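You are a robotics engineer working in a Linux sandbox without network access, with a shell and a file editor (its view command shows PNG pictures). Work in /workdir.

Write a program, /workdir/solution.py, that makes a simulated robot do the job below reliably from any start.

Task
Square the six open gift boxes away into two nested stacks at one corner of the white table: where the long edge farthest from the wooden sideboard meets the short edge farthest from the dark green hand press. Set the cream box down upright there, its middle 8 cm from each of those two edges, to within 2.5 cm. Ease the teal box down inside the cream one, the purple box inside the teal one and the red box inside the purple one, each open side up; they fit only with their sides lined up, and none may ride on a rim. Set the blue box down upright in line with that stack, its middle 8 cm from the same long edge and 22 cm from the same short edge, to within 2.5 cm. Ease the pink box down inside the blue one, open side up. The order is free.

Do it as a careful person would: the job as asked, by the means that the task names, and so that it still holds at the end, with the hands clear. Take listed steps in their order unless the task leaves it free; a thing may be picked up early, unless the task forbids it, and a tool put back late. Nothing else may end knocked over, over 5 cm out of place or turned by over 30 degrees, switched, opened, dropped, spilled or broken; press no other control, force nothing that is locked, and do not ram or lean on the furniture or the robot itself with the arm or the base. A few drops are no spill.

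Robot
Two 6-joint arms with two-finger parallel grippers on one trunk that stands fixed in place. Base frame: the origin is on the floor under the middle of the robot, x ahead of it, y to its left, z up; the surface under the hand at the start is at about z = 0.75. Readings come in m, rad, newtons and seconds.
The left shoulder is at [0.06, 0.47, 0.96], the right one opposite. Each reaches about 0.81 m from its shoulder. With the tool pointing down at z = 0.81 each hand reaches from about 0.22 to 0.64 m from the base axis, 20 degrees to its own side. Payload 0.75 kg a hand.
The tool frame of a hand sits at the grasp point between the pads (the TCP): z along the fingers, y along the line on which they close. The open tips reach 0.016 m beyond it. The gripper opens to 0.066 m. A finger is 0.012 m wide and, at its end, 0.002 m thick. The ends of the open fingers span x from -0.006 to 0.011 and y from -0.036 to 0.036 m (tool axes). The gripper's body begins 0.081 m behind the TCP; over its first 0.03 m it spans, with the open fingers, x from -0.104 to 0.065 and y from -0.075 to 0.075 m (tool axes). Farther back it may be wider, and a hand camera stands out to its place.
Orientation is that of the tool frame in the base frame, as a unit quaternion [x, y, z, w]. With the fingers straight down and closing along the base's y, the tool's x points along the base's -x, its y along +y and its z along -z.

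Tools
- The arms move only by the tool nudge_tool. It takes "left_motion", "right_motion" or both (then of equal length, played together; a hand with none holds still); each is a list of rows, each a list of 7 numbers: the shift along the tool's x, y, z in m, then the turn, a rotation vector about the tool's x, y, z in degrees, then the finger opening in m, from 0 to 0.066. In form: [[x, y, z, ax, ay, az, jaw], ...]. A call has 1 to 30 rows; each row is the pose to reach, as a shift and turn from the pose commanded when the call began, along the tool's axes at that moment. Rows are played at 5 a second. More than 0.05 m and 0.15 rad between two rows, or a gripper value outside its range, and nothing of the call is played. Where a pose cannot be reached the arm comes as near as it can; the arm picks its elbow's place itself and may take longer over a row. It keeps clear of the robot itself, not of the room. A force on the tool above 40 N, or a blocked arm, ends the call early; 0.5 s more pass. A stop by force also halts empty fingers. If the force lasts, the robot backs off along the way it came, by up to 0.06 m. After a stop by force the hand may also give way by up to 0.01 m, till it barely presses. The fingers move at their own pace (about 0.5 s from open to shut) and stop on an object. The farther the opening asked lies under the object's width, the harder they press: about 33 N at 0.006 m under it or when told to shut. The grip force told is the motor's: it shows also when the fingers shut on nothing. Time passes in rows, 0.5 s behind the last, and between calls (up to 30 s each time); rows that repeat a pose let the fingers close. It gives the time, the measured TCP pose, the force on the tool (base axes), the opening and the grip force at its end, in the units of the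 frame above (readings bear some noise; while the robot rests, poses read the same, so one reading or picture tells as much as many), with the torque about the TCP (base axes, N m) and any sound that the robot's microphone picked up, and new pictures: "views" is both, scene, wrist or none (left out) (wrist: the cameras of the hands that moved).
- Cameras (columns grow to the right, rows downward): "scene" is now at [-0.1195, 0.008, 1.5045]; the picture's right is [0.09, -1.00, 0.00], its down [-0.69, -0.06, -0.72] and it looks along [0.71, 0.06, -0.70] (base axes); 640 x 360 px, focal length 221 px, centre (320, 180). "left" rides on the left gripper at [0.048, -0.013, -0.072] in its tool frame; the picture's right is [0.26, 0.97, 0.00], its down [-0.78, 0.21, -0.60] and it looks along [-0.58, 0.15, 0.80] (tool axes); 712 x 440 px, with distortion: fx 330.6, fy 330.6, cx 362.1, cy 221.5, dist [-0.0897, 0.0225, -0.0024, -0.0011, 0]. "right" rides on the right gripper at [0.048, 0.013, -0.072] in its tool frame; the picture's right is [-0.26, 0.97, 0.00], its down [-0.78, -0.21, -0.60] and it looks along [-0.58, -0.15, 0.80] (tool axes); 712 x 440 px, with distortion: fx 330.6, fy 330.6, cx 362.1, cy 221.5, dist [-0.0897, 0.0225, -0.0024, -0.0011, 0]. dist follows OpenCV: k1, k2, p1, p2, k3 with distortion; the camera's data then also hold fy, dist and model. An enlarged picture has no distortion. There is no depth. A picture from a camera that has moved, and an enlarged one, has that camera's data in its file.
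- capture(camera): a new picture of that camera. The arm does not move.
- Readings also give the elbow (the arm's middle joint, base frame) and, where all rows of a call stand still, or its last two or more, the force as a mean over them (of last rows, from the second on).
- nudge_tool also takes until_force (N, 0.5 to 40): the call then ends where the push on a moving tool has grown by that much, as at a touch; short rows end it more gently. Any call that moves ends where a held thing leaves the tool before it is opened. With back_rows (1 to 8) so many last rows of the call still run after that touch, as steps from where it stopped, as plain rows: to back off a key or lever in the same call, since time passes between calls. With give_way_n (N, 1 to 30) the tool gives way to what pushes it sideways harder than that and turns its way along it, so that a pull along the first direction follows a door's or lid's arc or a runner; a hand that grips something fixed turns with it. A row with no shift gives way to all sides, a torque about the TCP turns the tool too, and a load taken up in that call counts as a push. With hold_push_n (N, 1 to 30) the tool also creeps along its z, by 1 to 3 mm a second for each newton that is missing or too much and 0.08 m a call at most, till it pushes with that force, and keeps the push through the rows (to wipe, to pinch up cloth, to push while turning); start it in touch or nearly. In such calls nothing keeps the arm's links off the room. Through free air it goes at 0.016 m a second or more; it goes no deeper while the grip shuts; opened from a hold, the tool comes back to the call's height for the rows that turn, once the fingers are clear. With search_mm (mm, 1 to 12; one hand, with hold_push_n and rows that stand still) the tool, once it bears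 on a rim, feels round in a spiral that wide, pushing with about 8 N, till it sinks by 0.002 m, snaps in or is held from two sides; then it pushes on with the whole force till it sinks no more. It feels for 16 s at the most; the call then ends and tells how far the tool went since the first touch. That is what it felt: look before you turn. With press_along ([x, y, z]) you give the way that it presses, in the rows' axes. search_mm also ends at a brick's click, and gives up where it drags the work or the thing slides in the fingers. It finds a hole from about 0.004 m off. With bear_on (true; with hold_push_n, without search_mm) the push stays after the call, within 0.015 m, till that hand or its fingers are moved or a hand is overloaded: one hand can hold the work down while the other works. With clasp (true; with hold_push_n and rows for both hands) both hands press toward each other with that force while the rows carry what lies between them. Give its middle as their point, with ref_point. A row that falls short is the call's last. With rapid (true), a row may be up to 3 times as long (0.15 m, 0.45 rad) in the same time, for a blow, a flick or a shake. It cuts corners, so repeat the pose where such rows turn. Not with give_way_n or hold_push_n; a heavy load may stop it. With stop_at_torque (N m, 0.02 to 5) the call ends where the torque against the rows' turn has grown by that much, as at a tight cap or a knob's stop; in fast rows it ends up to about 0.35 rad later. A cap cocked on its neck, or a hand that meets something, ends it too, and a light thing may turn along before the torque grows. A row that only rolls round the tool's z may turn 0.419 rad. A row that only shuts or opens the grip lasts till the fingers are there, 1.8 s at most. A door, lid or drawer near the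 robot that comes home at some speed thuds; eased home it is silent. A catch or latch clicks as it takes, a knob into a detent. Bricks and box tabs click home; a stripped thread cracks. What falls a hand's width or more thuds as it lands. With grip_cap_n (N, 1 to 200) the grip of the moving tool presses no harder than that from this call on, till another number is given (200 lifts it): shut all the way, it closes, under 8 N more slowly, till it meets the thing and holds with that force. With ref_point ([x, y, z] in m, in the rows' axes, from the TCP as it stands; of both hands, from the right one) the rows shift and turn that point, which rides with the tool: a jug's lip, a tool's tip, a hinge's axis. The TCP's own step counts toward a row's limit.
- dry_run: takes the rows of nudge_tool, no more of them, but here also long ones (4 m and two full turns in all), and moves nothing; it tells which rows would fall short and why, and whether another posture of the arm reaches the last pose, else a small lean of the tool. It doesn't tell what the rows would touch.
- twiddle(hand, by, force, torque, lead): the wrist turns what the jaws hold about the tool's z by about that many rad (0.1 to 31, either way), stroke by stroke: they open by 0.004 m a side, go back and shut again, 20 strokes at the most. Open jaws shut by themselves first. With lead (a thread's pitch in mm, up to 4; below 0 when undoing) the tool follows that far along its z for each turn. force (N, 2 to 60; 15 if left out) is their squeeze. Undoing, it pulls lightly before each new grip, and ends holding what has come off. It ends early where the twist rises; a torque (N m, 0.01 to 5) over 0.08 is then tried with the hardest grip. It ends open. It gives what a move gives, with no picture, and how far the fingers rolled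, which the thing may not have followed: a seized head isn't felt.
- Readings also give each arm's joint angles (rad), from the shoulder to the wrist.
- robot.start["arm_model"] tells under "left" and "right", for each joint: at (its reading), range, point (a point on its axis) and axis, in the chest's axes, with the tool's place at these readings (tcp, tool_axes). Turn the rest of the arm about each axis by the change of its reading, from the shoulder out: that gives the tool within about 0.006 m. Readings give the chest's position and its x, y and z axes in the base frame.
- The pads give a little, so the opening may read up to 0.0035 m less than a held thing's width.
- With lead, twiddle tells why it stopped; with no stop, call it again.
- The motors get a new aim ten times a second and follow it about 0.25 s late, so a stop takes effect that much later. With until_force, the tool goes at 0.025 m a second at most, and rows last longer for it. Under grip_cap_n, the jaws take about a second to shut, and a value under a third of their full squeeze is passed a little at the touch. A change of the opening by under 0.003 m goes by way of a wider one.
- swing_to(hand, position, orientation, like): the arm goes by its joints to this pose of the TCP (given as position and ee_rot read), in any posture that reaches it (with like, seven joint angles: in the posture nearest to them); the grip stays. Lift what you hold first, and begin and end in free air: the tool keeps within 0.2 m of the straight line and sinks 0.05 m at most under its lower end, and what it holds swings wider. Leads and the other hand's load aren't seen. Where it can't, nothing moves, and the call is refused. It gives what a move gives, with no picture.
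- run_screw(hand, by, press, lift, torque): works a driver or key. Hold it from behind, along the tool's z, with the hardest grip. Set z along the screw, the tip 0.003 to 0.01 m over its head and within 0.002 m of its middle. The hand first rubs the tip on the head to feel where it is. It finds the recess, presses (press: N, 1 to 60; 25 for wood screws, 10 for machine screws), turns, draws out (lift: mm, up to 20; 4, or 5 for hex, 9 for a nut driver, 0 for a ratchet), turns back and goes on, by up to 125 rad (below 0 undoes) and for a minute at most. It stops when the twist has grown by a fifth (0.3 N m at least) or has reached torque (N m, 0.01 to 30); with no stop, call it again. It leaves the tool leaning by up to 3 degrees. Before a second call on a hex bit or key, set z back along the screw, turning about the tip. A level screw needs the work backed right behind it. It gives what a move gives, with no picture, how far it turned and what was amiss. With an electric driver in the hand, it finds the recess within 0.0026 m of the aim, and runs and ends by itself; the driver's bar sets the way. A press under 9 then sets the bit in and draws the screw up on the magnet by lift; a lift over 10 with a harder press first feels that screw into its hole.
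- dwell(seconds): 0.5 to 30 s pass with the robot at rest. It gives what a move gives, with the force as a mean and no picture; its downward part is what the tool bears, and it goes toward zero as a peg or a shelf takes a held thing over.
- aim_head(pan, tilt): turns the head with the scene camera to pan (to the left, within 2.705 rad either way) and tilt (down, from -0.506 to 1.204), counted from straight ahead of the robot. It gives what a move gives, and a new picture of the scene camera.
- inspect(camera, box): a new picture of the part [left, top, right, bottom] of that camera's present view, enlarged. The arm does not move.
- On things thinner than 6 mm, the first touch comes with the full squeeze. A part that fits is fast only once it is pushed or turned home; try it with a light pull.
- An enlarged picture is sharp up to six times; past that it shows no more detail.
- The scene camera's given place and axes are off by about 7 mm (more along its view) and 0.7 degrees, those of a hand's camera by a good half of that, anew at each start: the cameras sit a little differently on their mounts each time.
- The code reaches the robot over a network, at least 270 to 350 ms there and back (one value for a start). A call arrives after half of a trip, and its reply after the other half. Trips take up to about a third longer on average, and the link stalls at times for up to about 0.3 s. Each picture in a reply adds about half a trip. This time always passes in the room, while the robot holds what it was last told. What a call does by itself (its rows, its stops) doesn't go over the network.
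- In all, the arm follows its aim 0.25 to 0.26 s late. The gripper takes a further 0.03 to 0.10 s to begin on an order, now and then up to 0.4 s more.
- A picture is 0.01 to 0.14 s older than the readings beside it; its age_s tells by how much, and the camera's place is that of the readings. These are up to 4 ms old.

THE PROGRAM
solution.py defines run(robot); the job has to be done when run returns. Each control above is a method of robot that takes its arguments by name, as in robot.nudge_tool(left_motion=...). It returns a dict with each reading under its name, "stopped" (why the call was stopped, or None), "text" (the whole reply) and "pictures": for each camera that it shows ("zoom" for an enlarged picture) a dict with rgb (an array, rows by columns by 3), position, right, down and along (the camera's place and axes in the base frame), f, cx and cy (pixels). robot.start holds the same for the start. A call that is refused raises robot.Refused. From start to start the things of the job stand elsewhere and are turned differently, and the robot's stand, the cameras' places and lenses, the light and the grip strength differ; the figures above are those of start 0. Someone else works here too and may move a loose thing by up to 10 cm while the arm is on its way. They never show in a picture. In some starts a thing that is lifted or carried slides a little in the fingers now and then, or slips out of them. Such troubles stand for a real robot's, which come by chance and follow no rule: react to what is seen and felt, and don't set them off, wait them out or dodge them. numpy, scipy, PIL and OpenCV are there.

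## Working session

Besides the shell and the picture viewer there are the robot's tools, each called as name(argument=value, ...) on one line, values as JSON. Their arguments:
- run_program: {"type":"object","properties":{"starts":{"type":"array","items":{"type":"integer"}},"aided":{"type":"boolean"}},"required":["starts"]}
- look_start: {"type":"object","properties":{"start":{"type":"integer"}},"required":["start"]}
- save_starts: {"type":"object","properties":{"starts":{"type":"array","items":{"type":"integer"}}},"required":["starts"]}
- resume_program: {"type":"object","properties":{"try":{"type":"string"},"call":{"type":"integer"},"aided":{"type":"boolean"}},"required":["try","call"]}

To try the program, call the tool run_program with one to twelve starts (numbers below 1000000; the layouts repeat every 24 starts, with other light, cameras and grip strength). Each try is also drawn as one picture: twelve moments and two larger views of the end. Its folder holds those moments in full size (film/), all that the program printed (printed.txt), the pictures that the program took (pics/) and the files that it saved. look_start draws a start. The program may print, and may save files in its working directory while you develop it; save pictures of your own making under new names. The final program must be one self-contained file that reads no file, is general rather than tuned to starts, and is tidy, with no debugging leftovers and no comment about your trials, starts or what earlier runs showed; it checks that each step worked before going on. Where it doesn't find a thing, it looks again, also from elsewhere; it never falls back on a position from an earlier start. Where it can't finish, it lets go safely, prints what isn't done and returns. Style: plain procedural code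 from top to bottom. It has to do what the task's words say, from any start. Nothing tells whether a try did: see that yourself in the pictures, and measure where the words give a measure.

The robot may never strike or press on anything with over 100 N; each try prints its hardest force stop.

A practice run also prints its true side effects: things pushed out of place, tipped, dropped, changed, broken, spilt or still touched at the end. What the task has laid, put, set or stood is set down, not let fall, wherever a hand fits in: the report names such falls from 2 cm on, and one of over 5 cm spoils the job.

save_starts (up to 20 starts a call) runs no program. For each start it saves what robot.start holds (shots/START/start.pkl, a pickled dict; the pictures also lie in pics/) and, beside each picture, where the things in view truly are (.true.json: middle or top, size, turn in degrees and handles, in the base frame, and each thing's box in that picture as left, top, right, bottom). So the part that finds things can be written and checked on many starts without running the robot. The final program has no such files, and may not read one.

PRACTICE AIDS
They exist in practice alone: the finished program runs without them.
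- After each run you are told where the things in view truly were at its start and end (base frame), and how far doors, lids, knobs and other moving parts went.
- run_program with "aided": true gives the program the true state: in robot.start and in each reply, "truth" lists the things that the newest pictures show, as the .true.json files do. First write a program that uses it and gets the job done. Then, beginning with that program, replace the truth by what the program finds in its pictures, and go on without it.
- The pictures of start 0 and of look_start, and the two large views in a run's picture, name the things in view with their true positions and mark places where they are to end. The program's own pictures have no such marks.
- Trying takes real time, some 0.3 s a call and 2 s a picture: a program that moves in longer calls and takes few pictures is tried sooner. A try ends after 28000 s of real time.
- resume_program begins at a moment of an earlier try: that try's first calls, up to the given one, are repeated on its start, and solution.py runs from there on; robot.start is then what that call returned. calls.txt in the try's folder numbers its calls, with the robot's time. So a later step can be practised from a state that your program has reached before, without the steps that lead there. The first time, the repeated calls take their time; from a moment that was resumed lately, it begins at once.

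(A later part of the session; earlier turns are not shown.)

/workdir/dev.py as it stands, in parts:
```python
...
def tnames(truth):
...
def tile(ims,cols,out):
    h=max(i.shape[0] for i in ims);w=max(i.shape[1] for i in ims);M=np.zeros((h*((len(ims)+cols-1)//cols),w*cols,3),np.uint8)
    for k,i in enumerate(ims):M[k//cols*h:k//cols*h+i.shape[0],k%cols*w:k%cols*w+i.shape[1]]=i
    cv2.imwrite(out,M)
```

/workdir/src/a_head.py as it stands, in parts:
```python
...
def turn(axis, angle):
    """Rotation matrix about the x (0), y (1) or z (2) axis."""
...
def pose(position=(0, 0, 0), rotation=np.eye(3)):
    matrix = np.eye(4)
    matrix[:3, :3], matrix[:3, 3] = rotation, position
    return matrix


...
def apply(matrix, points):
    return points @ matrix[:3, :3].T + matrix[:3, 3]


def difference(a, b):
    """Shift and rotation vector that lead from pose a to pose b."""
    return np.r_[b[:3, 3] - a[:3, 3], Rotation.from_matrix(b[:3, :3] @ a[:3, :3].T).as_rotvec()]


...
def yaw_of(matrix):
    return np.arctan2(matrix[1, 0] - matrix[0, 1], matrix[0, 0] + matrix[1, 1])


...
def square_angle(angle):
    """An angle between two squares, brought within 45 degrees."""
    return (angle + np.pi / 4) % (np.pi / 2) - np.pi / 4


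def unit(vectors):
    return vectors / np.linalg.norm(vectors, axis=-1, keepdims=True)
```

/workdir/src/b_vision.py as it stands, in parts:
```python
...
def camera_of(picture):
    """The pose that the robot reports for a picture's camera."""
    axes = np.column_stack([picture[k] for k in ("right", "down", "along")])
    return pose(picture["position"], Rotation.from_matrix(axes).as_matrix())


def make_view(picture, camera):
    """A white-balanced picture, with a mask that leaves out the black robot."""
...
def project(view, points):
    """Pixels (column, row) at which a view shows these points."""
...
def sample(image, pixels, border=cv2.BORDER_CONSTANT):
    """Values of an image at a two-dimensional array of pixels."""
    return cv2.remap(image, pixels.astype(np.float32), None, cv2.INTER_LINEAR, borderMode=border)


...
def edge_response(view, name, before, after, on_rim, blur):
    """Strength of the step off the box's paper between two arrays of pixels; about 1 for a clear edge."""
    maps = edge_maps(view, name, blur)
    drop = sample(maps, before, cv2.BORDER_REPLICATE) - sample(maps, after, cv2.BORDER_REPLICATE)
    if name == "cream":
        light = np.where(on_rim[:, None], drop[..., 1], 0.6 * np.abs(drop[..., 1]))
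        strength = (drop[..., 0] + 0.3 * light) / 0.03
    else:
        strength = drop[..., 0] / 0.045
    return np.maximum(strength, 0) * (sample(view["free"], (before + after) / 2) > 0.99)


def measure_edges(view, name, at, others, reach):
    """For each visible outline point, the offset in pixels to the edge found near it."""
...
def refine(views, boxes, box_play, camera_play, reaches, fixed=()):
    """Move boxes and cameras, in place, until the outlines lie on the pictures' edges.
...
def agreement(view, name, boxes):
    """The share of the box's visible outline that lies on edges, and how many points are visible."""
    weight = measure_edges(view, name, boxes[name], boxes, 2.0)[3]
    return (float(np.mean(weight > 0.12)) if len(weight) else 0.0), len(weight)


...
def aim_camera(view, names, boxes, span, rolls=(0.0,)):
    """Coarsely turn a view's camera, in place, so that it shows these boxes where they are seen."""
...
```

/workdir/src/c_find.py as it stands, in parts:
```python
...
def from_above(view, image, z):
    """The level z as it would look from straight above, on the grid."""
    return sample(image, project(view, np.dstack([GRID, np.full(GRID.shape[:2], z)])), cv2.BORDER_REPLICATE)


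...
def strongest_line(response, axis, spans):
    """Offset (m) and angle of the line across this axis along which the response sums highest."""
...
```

View /workdir/v/a.png

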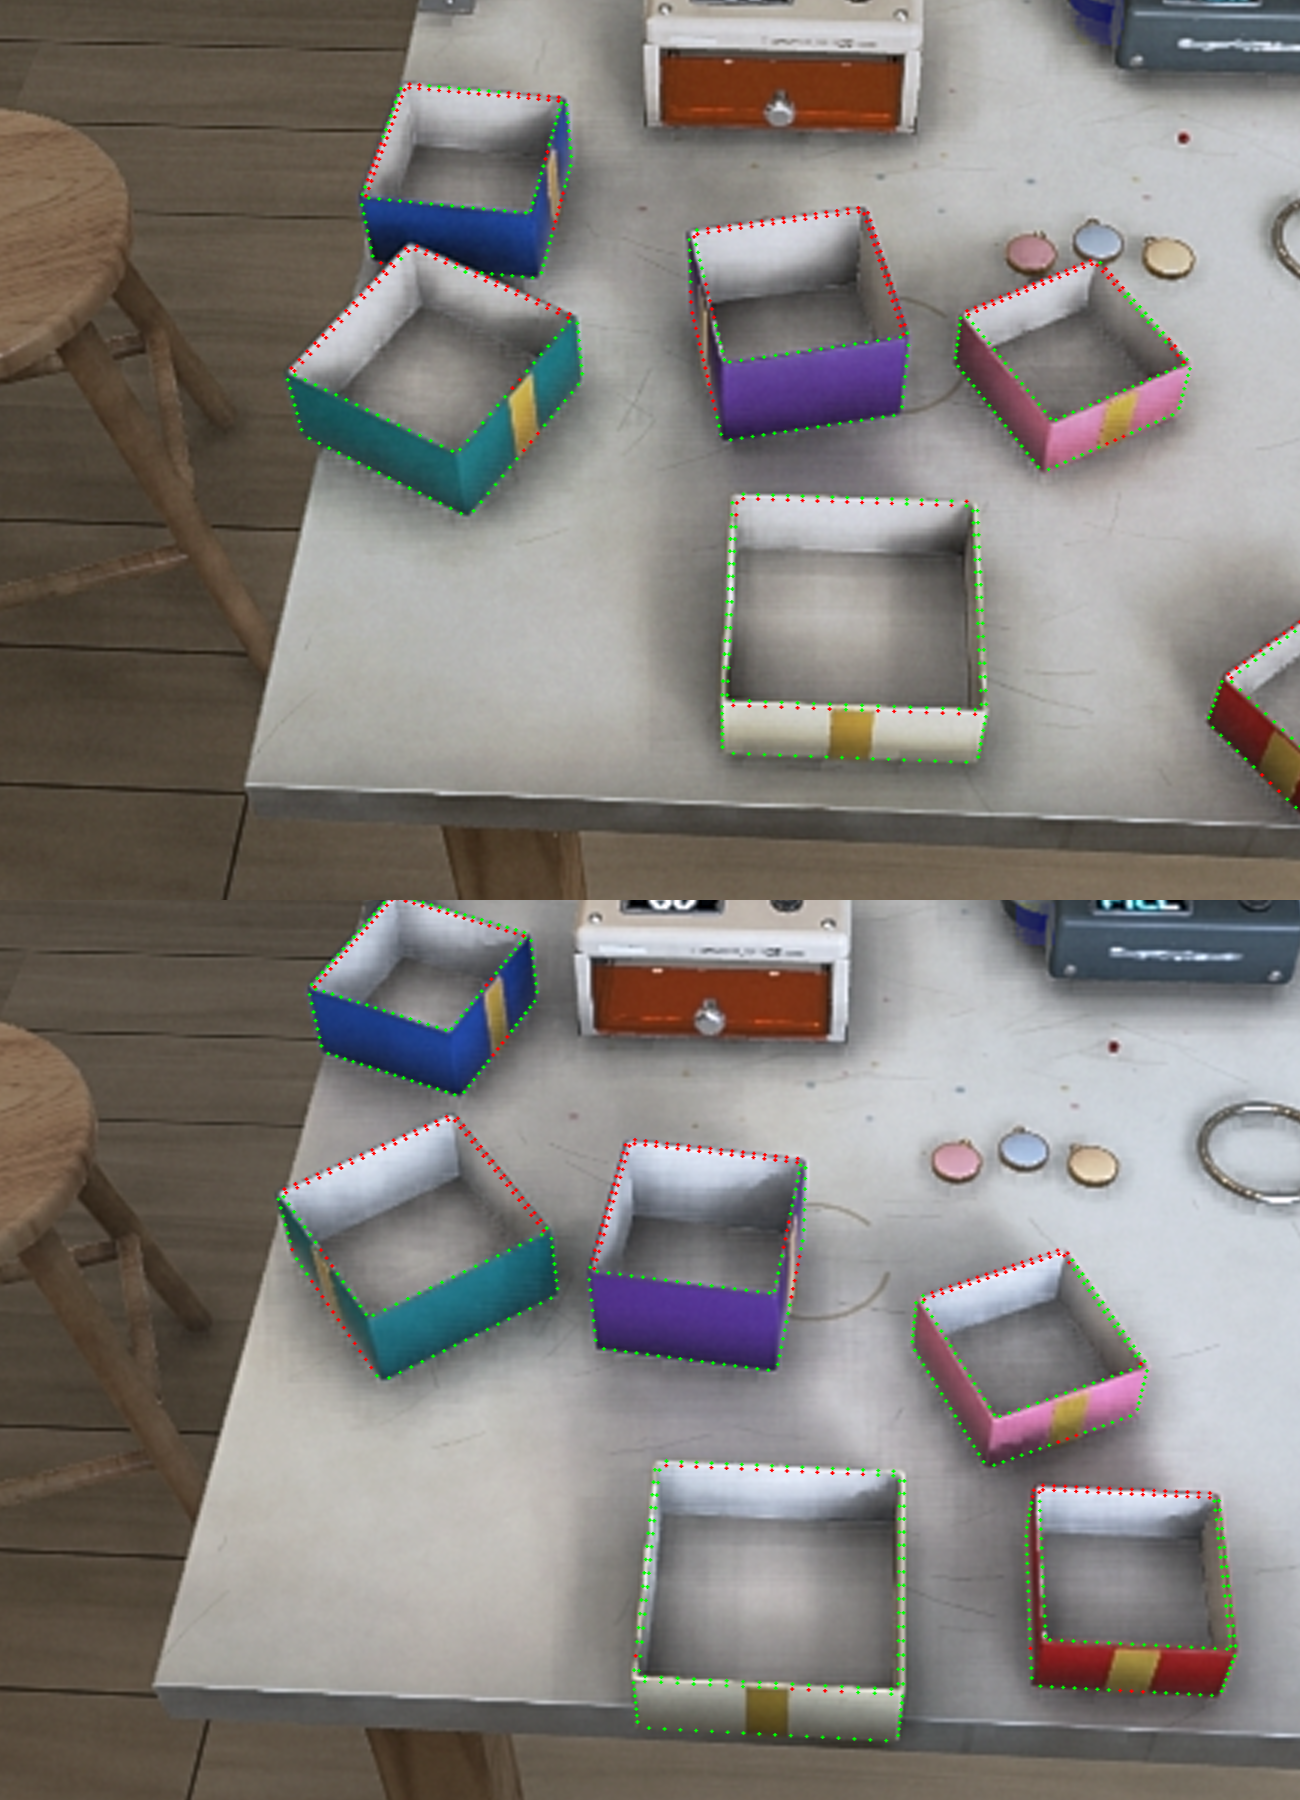

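```bash
cd /workdir; python3 - <<'E'
import re
p='src/b_vision.py';s=open(p).read()
s=s.replace("        strength = drop[..., 0] / 0.045\n","        strength = (drop[..., 0] - 0.25 * on_rim[:, None] * np.minimum(drop[..., 1], 0)) / 0.045\n")
open(p,'w').write(s)
E
cat > t3.py <<'E'
from dev import *
for s in range(1,9):
    L=pickle.load(open(f'runs/006_start{s}/log.pkl','rb'));P={t:r for t,r,c in L}
    p=P['over']['pictures']['zoom'];view=make_view(p,camera_of(p))
    top = from_above(view, cv2.GaussianBlur(view["image"], (0, 0), 0.8), TABLE_Z)
    white = np.clip(top.min(2) - 1.5 * np.maximum(top[..., 0] - top[..., 2], 0), 0.05, 1.2)
    rise_x = np.clip(np.gradient(np.log(white), axis=0), -0.15, 0.15)
    sc, front, ang, _ = strongest_line(rise_x, 0, np.arange(-0.3, 0.2, CELL))
    behind, spans = np.arange(-0.024, 0.036, CELL), np.arange(-0.3, 0.2, CELL)
    x = front + behind[:, None] + np.tan(ang) * spans
    pr = np.median(np.gradient(sample(top.mean(2), (np.dstack([spans + 0 * x, x]) - GRID[0, 0, ::-1]) / CELL),axis=0), axis=1)
    print(s,'%.3f %.3f'%(sc,front),np.round(pr*1000).astype(int))
E
python3 t3.py
cat > t4.py <<'E'
from dev import *
import dev
RES={}
def bundle(s,verbose=True):
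    L=pickle.load(open(f'runs/006_start{s}/log.pkl','rb'));P={t:r for t,r,c in L}
    T=tnames(P['head']['truth']);p=P['over']['pictures']['zoom']
    v=make_view(p,camera_of(p));B=dict(T);aim_camera(v,list(B),B,21)
    refine([v],B,{n:ON_TABLE*0.02 for n in B},[np.array([.01,.01,0.01,0.015,0.015,.015])],COARSE[2:]+FINE)
    V=[v];G=[camera_of(p)]
    p=P['near']['pictures']['zoom'];V.append(make_view(p,v['camera']));G.append(camera_of(p))
    for h in ('left','right'):
        p=P['over_'+h]['pictures']['zoom'];w=make_view(p,camera_of(p))
        aim_camera(w,list(B),B,90,np.radians([-6,-3,0,3,6]))
        refine([w],B,{},[np.array([.01,.01,.01,.1,.1,.1])],(10,10)+COARSE,fixed=list(B))
        V.append(w);G.append(camera_of(p))
        p=P['near_'+h]['pictures']['zoom'];V.append(make_view(p,w['camera']));G.append(camera_of(p))
    refine(V,B,{n:np.array([.0003,.0003,0,0,0,.005]) for n in B},[np.array([.005,.005,.005,.01,.01,.01])]*len(V),COARSE[2:]+FINE)
    if verbose:
        print(s,' | '.join('%s %.1f %.1f %.1f'%(n[:2],*(B[n][:2,3]-T[n][:2,3])*1e3,np.degrees(square_angle(yaw_of(B[n])-yaw_of(T[n])))) for n in B))
        for k in (0,2,4): print('    ',k,difference(G[k],V[k]['camera'])*[1e3,1e3,1e3,57.3,57.3,57.3],difference(V[k+1]['camera'],V[k]['camera'])*[1e3,1e3,1e3,57.3,57.3,57.3],np.array([agreement(V[k],n,B)[0] for n in B]))
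    for k,w in enumerate(V):
        for n in B:
            Pt,off,o,wt=measure_edges(w,n,B[n],B,2.0)
            if not len(Pt):continue
            loc=apply(np.linalg.inv(B[n]),Pt);a,h,_=BOXES[n];eye=apply(np.linalg.inv(B[n]),w['camera'][:3,3])
            mm=o*np.linalg.norm(Pt-w['camera'][:3,3],axis=1)/w['f']*1e3
            wall=(loc@SIDES.T).argmax(1);fac=(SIDES@eye>a)[wall];r=np.abs(loc[:,:2]).max(1)
            cls=np.where(loc[:,2]<0.003,'bottom',np.where(loc[:,2]<h-0.0025,'vert',np.where(r<a-ROUNDING,np.where(fac,'near_in','far_in'),np.where(fac,'near_out','far_out'))))
            for c,m,ww in zip(cls,mm,wt):
                if ww>0.2:RES.setdefault((n,k%2,c),[]).append(m)
    return V,B
if __name__=='__main__':
    for s in range(1,9):V,B=bundle(s)
    for n in BOXES:
        for z in (0,1): print(n,z,' '.join('%s %.2f(%.2f,%d)'%(c,np.median(RES[n,z,c]),np.std(RES[n,z,c]),len(RES[n,z,c])) for c in ('bottom','vert','near_in','near_out','far_in','far_out') if (n,z,c) in RES))
E
python3 t4.py
```

```text
1 0.136 0.282 [  1   0   1   3 -24 -64 -25  -3   2   3  12  81 158  46 -18  -4   8   8   7   5   5   4   5   6   8   6   5   6   7   9]
2 0.150 0.306 [  1   0   0   0   0 -36 -83  -4  58  15   2  33  73  49  18  15  18  17  21  57 102  38  -6  -2   1   1   1  -1  -1  -2]
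3 0.150 0.256 [ -3  -2  -2  -2  -4  -6  -7  -5  -3   1   2   3   2   1   4   5   7   6  17 128 202  78 -10   0   4   2   1   0   1   1]
4 0.150 0.264 [ -1  -2  -3  -6  -6  -5  -2   2   2   2   4   7  10   7   5   4   4   2  27 143 181  61   0   2   2   1   1   0   1   1]
5 0.134 0.278 [  4   2   5   0 -44 -63 -17   4   5   5  13  80 128  50 -13   4   8   6   2  -1  -1   0   5   5   7   7   5   6   6   7]
6 0.147 0.262 [ -2  -2  -5  -6  -6  -5  -2   2   2   3   5   1  -7  -4   4   5   5   9  72 191 145  21  -2   4   5   4   2   2   3   4]
7 0.150 0.314 [  1   0  -1  -2   0   2 -43 -65  17  45   4   3  45  92  56  13  12  14  11   9  77 193 117  -8  -9   0  -1  -2  -3  -3]
8 0.138 0.218 [  0   0   0   0   0   0   0   0   0  -1  11  94  69 -10  -2   9   8  22 121 133  -5 -10   2   0  -2  -4  -3  -1  -1  -2]
1 cr 0.4 -0.3 -0.1 | te 0.2 -0.2 0.1 | pu -0.2 -0.0 0.1 | bl -0.3 -0.2 -0.0 | re 0.2 0.3 0.0 | pi -0.3 0.4 0.1
     0 [ 9.05 -3.4   3.92  0.78  0.74 -0.15] [ 3.51 -1.79  2.25  0.17  0.28 -0.06] [0.8  0.73 0.64 0.75 0.89 0.82]
     2 [ 4.6  -3.29  0.51  1.73  1.72 -1.87] [ 0.03  2.99  1.66  0.05 -0.01 -0.03] [0.7  0.47 0.75 0.47 0.81 0.83]
     4 [ 3.24  5.36 -5.54  0.38  3.19  0.96] [-0.33 -2.03 -1.51  0.32 -0.09 -0.01] [0.68 0.63 0.62 0.82 0.   0.77]
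2 cr 0.3 -0.2 -0.3 | te 0.0 -0.3 0.2 | pu -0.2 -0.1 -0.0 | bl -0.3 -0.2 0.0 | re 0.5 0.5 -0.2 | pi -0.4 0.4 -0.1
     0 [ 4.57 -7.39  8.46  0.86  0.1   0.39] [ 1.59 -0.77 -0.2   0.06  0.09  0.  ] [0.84 0.84 0.92 0.82 0.97 0.83]
     2 [ 1.77  2.63 -3.55 -1.59 -2.39 -2.66] [ 0.15  1.77  2.    0.11 -0.01 -0.03] [0.73 0.58 0.61 0.   0.84 0.89]
     4 [-3.92  6.45 -5.73  4.09 -0.79 -5.08] [ 0.4   1.22 -1.45 -0.06 -0.07  0.05] [0.6  0.85 0.75 0.9  0.92 0.82]
3 cr 0.6 -0.3 -0.4 | te 0.0 -0.4 -0.0 | pu -0.3 -0.1 0.0 | bl -0.5 -0.2 0.0 | re 0.3 0.6 -0.1 | pi -0.2 0.4 -0.0
     0 [15.39 -7.69 -1.68  0.46  0.32  0.16] [ 1.56  0.83  2.93 -0.03  0.2  -0.03] [0.75 0.85 0.72 0.68 0.88 0.77]
     2 [-3.8   0.71  4.72 -1.32 -0.98  5.54] [-0.44  0.55  1.19  0.08  0.05  0.04] [0.82 0.41 0.45 0.57 0.73 0.86]
     4 [-14.05   2.65  -7.59   6.68   0.21  -5.34] [-1.69  2.31 -0.75 -0.17 -0.11 -0.16] [0.63 0.76 0.53 0.7  1.   0.63]
4 cr 0.3 -0.3 0.2 | te 0.1 -0.1 0.0 | pu 0.1 -0.0 -0.0 | bl -0.3 -0.1 -0.0 | re 0.1 0.4 0.2 | pi -0.4 0.2 0.1
     0 [ 8.16  1.41 -3.3  -0.27  0.31  0.28] [-2.95 -3.71  6.69  0.21  0.05  0.13] [0.83 0.71 0.82 0.87 0.95 0.87]
     2 [-0.52  0.11 10.48  2.27  0.29 -1.73] [ 0.9   2.67  0.82 -0.06  0.11 -0.06] [0.6  0.45 0.4  1.   0.86 0.8 ]
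     4 [ 1.1  -0.13  6.12 -2.59 -0.95  3.05] [ 0.33 -3.56 -1.47  0.24 -0.06  0.11] [0.57 0.74 0.48 0.6  0.96 0.95]
5 cr 0.6 -0.5 -0.4 | te -0.0 -0.3 -0.0 | pu -0.2 -0.0 0.0 | bl -0.2 -0.2 0.1 | re 0.2 0.5 0.2 | pi -0.4 0.6 0.2
     0 [ 3.53 -9.42  6.52  1.49  0.27  0.51] [ 2.11 -2.48  5.01  0.21  0.31  0.01] [0.87 0.61 0.73 0.93 0.87 0.85]
     2 [ 3.61  2.37  2.45 -1.41  0.06 -1.26] [ 1.98  3.24  1.83  0.04  0.1  -0.17] [0.85 0.63 0.73 0.   0.84 0.87]
     4 [ 1.2   2.82  1.76 -4.13 -3.16 -0.69] [ 0.35  1.46  1.11 -0.23 -0.01  0.02] [0.82 0.55 0.75 0.71 0.57 0.7 ]
6 cr 0.4 -0.2 -0.0 | te 0.1 -0.2 -0.1 | pu -0.0 -0.0 0.1 | bl -0.4 -0.3 0.0 | re 0.3 0.4 0.1 | pi -0.3 0.3 0.1
     0 [ 2.43 -3.43 11.71  0.41  0.29 -0.22] [ 2.65  0.44 -1.35 -0.02  0.1  -0.02] [0.6  0.79 0.85 0.73 0.89 0.75]
     2 [ 0.07  1.82  4.15  0.2  -0.31  0.61] [ 1.9   1.46 -0.32 -0.11  0.15 -0.14] [0.78 0.51 0.62 0.55 0.86 0.68]
     4 [ 5.2   5.78 -1.18 -2.02 -0.75  0.43] [-0.25 -0.56  2.34 -0.22 -0.14  0.  ] [0.41 0.85 0.72 0.88 0.77 0.7 ]
7 cr 0.5 -0.1 -0.1 | te 0.0 -0.3 0.0 | pu -0.3 -0.2 0.0 | bl -0.2 -0.1 -0.0 | re 0.3 0.4 0.2 | pi -0.3 0.2 0.1
     0 [ 7.43 -5.38  5.13  0.8   0.7   0.25] [ 1.48 -4.52  3.51  0.25  0.23  0.09] [0.89 0.7  0.75 0.79 0.99 0.89]
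     2 [ 2.34 -2.9   8.63  4.46  1.83 -2.3 ] [ 0.18  2.85 -1.9  -0.36 -0.06 -0.09] [0.83 0.54 0.63 0.   0.81 0.83]
     4 [ 3.    7.11  6.51 -1.39  0.88 -1.65] [-1.8  -2.67 -2.9   0.29 -0.13 -0.08] [0.69 0.49 0.43 0.72 0.84 0.55]
8 cr 0.3 -0.3 0.2 | te 0.1 -0.3 -0.0 | pu -0.3 -0.3 0.1 | bl -0.3 -0.2 0.1 | re 0.7 0.9 0.1 | pi -0.4 0.2 0.1
     0 [ 0.37 -3.74  8.27  0.16  0.32  0.15] [ 2.   -1.48  2.19  0.16  0.18 -0.04] [0.87 0.76 0.73 0.82 0.97 0.84]
     2 [ 1.08  2.29  3.32  0.46 -2.74 -1.66] [0.51 1.47 1.52 0.08 0.13 0.  ] [0.85 0.49 0.64 0.74 0.81 0.61]
     4 [ 0.32 -2.39  2.37 -0.47  1.18 -2.59] [ 1.65 -1.63 -2.    0.24  0.13  0.1 ] [0.72 0.46 0.62 0.37 0.95 0.69]
cream 0 bottom 0.19(0.33,466) vert 0.00(0.41,286) near_in -0.02(0.24,542) near_out 0.26(0.46,214) far_in -0.19(0.51,526) far_out 0.48(0.42,599)
cream 1 bottom -0.02(0.16,332) vert -0.05(0.19,260) near_in -0.06(0.14,534) near_out -0.05(0.27,141) far_in -0.48(0.29,227) far_out 0.16(0.21,652)
teal 0 bottom -0.44(0.48,344) vert -0.49(0.52,262) near_in -0.59(0.51,640) far_in -1.02(0.61,303) far_out 0.53(0.58,188)
teal 1 bottom -0.13(0.25,165) vert -0.06(0.33,46) near_in -0.30(0.24,142) far_in -0.33(0.25,16) far_out -0.10(0.32,27)
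purple 0 bottom -0.20(0.43,391) vert -0.35(0.46,272) near_in -0.68(0.38,685) far_in -0.70(0.42,243) far_out 0.45(0.44,323)
purple 1 bottom 0.00(0.21,163) vert -0.22(0.24,74) near_in -0.20(0.21,91) far_in -0.81(0.15,13) far_out 0.40(0.28,27)
red 0 bottom -0.19(0.46,412) vert -0.24(0.47,265) near_in -0.62(0.42,541) far_in -0.37(0.53,423) far_out 0.46(0.52,661)
red 1 bottom 0.02(0.18,139) vert -0.15(0.27,78) near_in -0.34(0.18,98) far_in -0.60(0.21,25) far_out 0.17(0.30,138)
blue 0 bottom -0.16(0.52,273) vert -0.41(0.63,207) near_in -0.81(0.59,564) far_in -0.72(0.52,174) far_out 0.06(0.57,293)
blue 1 
pink 0 bottom -0.01(0.55,509) vert -0.01(0.43,293) near_in -0.24(0.48,682) far_in -0.41(0.52,356) far_out 0.16(0.50,500)
pink 1 bottom 0.14(0.21,176) vert -0.05(0.20,53) near_in -0.14(0.28,118) far_in -0.29(0.11,16) far_out -0.03(0.10,56)
```

```bash
cd /workdir; cat > t5.py <<'E'
from dev import *
ims=[]
for s in (1,2,4,7):
    L=pickle.load(open(f'runs/006_start{s}/log.pkl','rb'))
    for t,r,c in L:
        if t=='w1':
            for h,p in r['pictures'].items():
                im=p['rgb'][90:240,190:530,::-1];im=(255*(im/255.)**0.6).astype(np.uint8)
                ims.append(cv2.resize(im,None,fx=2.2,fy=2.2,interpolation=cv2.INTER_CUBIC))
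tile(ims[:6],2,'v/a.png')
E
python3 t5.py
```

```text
(no output)
```

View /workdir/v/a.png

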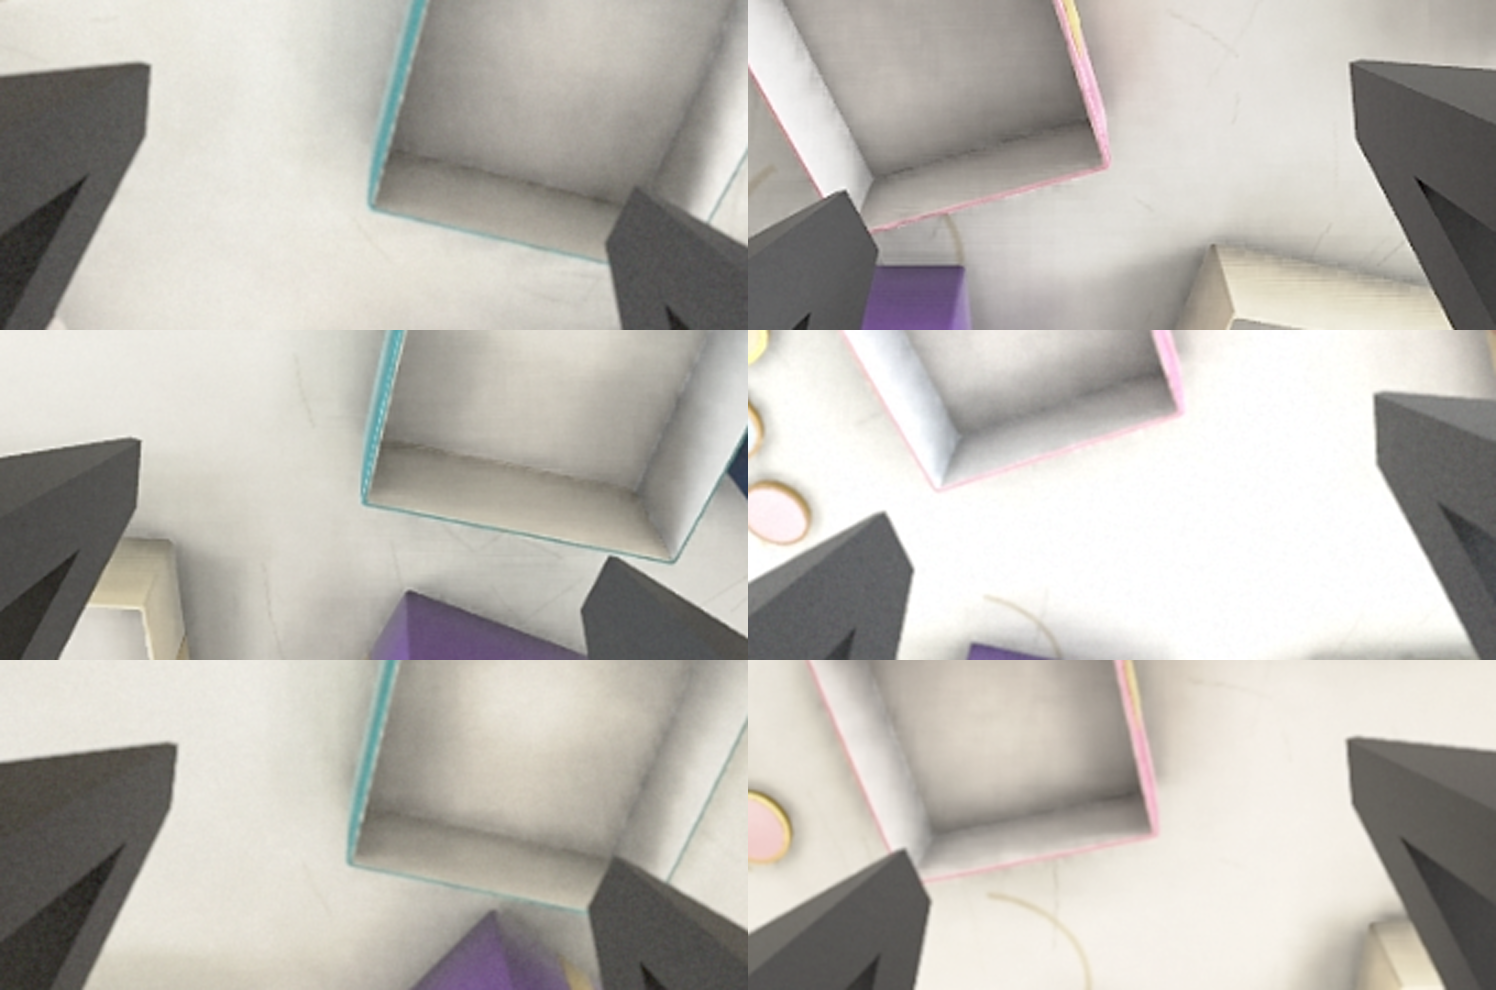

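```bash
cd /workdir; cat > t6.py <<'E'
from dev import *
from scipy.optimize import least_squares
def tool_of(r,h): return pose(r[h+'_position'],Rotation.from_quat(r[h+'_ee_rot']).as_matrix())
def tip_pixel(view,tip,side):
    guess=project(view,tip);way=unit(project(view,tip+1e-3*np.array([1,-0.7*side,0.5]))-guess)
    grid=guess+np.stack(np.meshgrid(*[np.arange(-45,45,0.25)]*2),-1)
    patch=sample(view['image'].max(2),grid)
    dark=cv2.morphologyEx((patch<0.42).astype(np.uint8),cv2.MORPH_OPEN,np.ones((5,5),np.uint8))
    n,lab,st,_=cv2.connectedComponentsWithStats(dark)
    if n<2:return None
    px=grid[lab==1+st[1:,4].argmax()];c=px[np.argsort(px@way)[-6:]].mean(0)
    if np.abs(c-guess).max()>38:return None
    ring=c+6*np.array([turn(2,a)[:2,:2]@way for a in np.radians([-80,-40,0,40,80])])
    if sample(view['image'].max(2),ring[None]).min()<0.5:return None
    return c
TIP=np.array([0.0085,0.0,0.016])
OUT={}
def do(s,tag,r,h):
    p=r['pictures'][h];m=np.linalg.inv(tool_of(r,h))@camera_of(p);v=make_view(p,m);w=r[h+'_width']
    tips=[TIP+[0,sd*w/2,0] for sd in (-1,1)];px=[tip_pixel(v,t,sd) for t,sd in zip(tips,(-1,1))]
    if any(x is None for x in px):return
    f=least_squares(lambda d:(project(v,np.array(tips)-d)-px).ravel(),np.zeros(3),x_scale=1e-3)
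    OUT.setdefault((s,h),[]).append((tag,f.x*1e3,np.abs(f.fun).max()))
for s in range(1,9):
    L=pickle.load(open(f'runs/006_start{s}/log.pkl','rb'));last={}
    for t,r,c in L:
        last={**last,**r}
        for h in r.get('pictures',{}):
            if h in('left','right'):do(s,t,last,h)
for k,v in OUT.items(): print(k,' '.join('%s%s %.1f'%x for x in v))
OUT={}
for s in range(40):
    r=pickle.load(open(f'shots/{s}/start.pkl','rb'))
    for h in('left','right'):do(s,'s',r,h)
for h in('left','right'):
    A=np.array([np.r_[v[0][1],v[0][2]] for k,v in OUT.items() if k[1]==h]);print(h,len(A),np.median(A,0),A.mean(0),A.std(0))
r=pickle.load(open(f'shots/3/start.pkl','rb'))
for h in('left','right'):print((np.linalg.inv(tool_of(r,h))@camera_of(r['pictures'][h])*1000))
E
python3 t6.py
```

```text
(1, 'right') start[-4.33  2.2   5.17] 0.7 w1[-5.25  2.61  5.43] 0.7
(2, 'right') start[-2.58 -0.94  1.49] 0.7 w1[-3.28 -2.12  1.86] 0.5
(2, 'left') w1[3.82 0.57 1.11] 1.2
(3, 'right') start[2.07 4.28 4.53] 0.5
(3, 'left') start[ 5.1   0.44 -4.02] 0.0
(4, 'right') start[ 2.76 -0.92 -6.91] 0.3 w1[ 3.11  0.18 -6.96] 0.1
(5, 'right') start[ 4.53 -2.81 -1.52] 0.1
(6, 'right') start[-2.89 -4.    0.98] 0.3
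(7, 'right') start[-3.72  0.33 -6.31] 0.3
(7, 'left') start[ 0.34 -3.86 -4.8 ] 0.2
(8, 'right') start[ 3.61 -0.29 -2.22] 1.0 w1[ 3.67 -1.18 -1.84] 0.9
left 18 [ 1.96 -0.54 -1.12  0.32] [ 1.01 -0.4  -1.02  0.74] [3.72 2.33 5.52 1.43]
right 34 [-0.03  0.21  1.24  0.56] [-0.14  0.22  0.84  0.63] [3.63 2.7  4.79 0.52]
[[ 254.76 -775.53 -577.62   47.94]
 [ 967.    203.73  152.97  -12.76]
 [  -0.95 -597.53  801.85  -72.99]
 [   0.      0.      0.   1000.  ]]
[[-255.86 -774.66 -578.31   48.74]
 [ 966.71 -204.62 -153.6    13.57]
 [   0.65 -598.36  801.23  -72.85]
 [   0.      0.      0.   1000.  ]]
```

```bash
cd /workdir; cat > t7.py <<'E'
exec(open('t6.py').read().split('TIP=')[0].replace("if np.abs(c-guess).max()>38:return None","if np.abs(c-guess).max()>42:return 'far'").replace("<0.5:return None","<0.5:return 'ring%s'%c").replace('0.42','0.40'))
TIP=np.array([0.0085,0.0,0.016])
for s in (1,2,4,8):
  for h in('left','right'):
    L=pickle.load(open(f'runs/006_start{s}/log.pkl','rb'));last={}
    for t,r,c in L:
        last={**last,**r}
        if h in r.get('pictures',{}) and t!='w2':
            p=r['pictures'][h];m=np.linalg.inv(tool_of(last,h))@camera_of(p);v=make_view(p,m);w=last[h+'_width']
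            print(s,h,t,w,m[:3,3]*1e3,Rotation.from_matrix(m[:3,:3]).as_rotvec()*57.3,[tip_pixel(v,TIP+[0,sd*w/2,0],sd) for sd in(-1,1)])
E
python3 t7.py | sed 's/array//g'
```

```text
1 left start 0.0659 [ 48.08 -13.25 -72.79] [-31.26 -23.87  72.36] [([256.96, 119.53]), 'ring[478.57 172.18]']
1 left cap 0.0659 [ 47.92 -12.93 -72.72] [-31.21 -24.    72.44] ['far', ([478.85, 174.82])]
1 left w1 0.0659 [ 48.24 -12.5  -72.69] [-31.21 -23.88  72.48] [([256.9 , 119.64]), 'far']
1 right start 0.0659 [ 47.81  12.61 -72.92] [-25.65 -33.41 100.74] [([233.65, 176.44]), ([463.54, 118.31])]
1 right cap 0.0659 [ 48.61  12.22 -72.62] [-25.6  -33.39 100.68] [([233.73, 176.68]), 'far']
1 right w1 0.0659 [ 48.77  12.16 -72.94] [-25.66 -33.44 100.7 ] [([233.66, 176.69]), ([463.97, 118.36])]
2 left start 0.066 [ 48.61 -13.06 -72.69] [-31.24 -24.03  72.46] [([252.83, 140.01]), 'ring[465.68 191.81]']
2 left cap 0.066 [ 48.62 -13.19 -72.38] [-31.22 -24.03  72.52] ['far', ([466.64, 192.22])]
2 left w1 0.066 [ 48.32 -13.33 -72.8 ] [-31.22 -23.93  72.53] [([252.94, 140.16]), ([466.55, 192.9 ])]
2 right start 0.066 [ 48.51  12.01 -72.81] [-25.83 -33.49 100.85] [([251.3, 172.9]), ([474.74, 119.05])]
2 right cap 0.066 [ 49.4   12.97 -72.68] [-25.63 -33.59 100.78] [([251.46, 173.15]), 'far']
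2 right w1 0.066 [ 48.88  13.4  -72.98] [-25.49 -33.43 100.77] [([251.03, 173.54]), ([475.13, 119.84])]
4 left start 0.066 [ 47.64 -13.06 -72.6 ] [-31.13 -23.81  72.56] ['ring[229.88  89.78]', ([469.06, 179.16])]
4 left cap 0.066 [ 48.4  -12.51 -72.69] [-31.05 -24.04  72.49] ['far', 'ring[468.88 179.17]']
4 left w1 0.066 [ 48.42 -12.5  -72.72] [-30.95 -24.    72.52] [([269.12, 128.71]), 'ring[445.62 175.24]']
4 right start 0.066 [ 47.88  13.47 -72.76] [-25.67 -33.25 100.82] [([260.29, 176.1 ]), ([462.69, 126.09])]
4 right cap 0.066 [ 47.82  12.72 -72.54] [-25.81 -33.34 100.8 ] [([260.55, 176.45]), 'far']
4 right w1 0.066 [ 47.77  12.4  -72.68] [-25.78 -33.36 100.87] [([260.61, 176.26]), ([462.74, 126.23])]
8 left start 0.0659 [ 48.7  -12.56 -72.69] [-31.16 -24.07  72.4 ] [([247.56, 129.74]), 'ring[457.54 182.04]']
8 left cap 0.0659 [ 48.75 -13.11 -72.88] [-31.25 -24.07  72.55] ['far', ([457.39, 182.38])]
8 left w1 0.0659 [ 48.78 -12.6  -72.98] [-31.21 -24.09  72.39] ['ring[290.89 142.92]', ([457.7 , 182.77])]
8 right start 0.0659 [ 48.99  12.82 -72.81] [-25.63 -33.54 100.82] [([261., 188.]), ([468.27, 136.43])]
8 right cap 0.0659 [ 48.85  13.75 -73.03] [-25.59 -33.35 100.81] [([261.05, 188.27]), 'far']
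8 right w1 0.0659 [ 48.72  13.62 -73.  ] [-25.62 -33.43 100.8 ] [([260.66, 188.14]), ([468.42, 136.48])]
```

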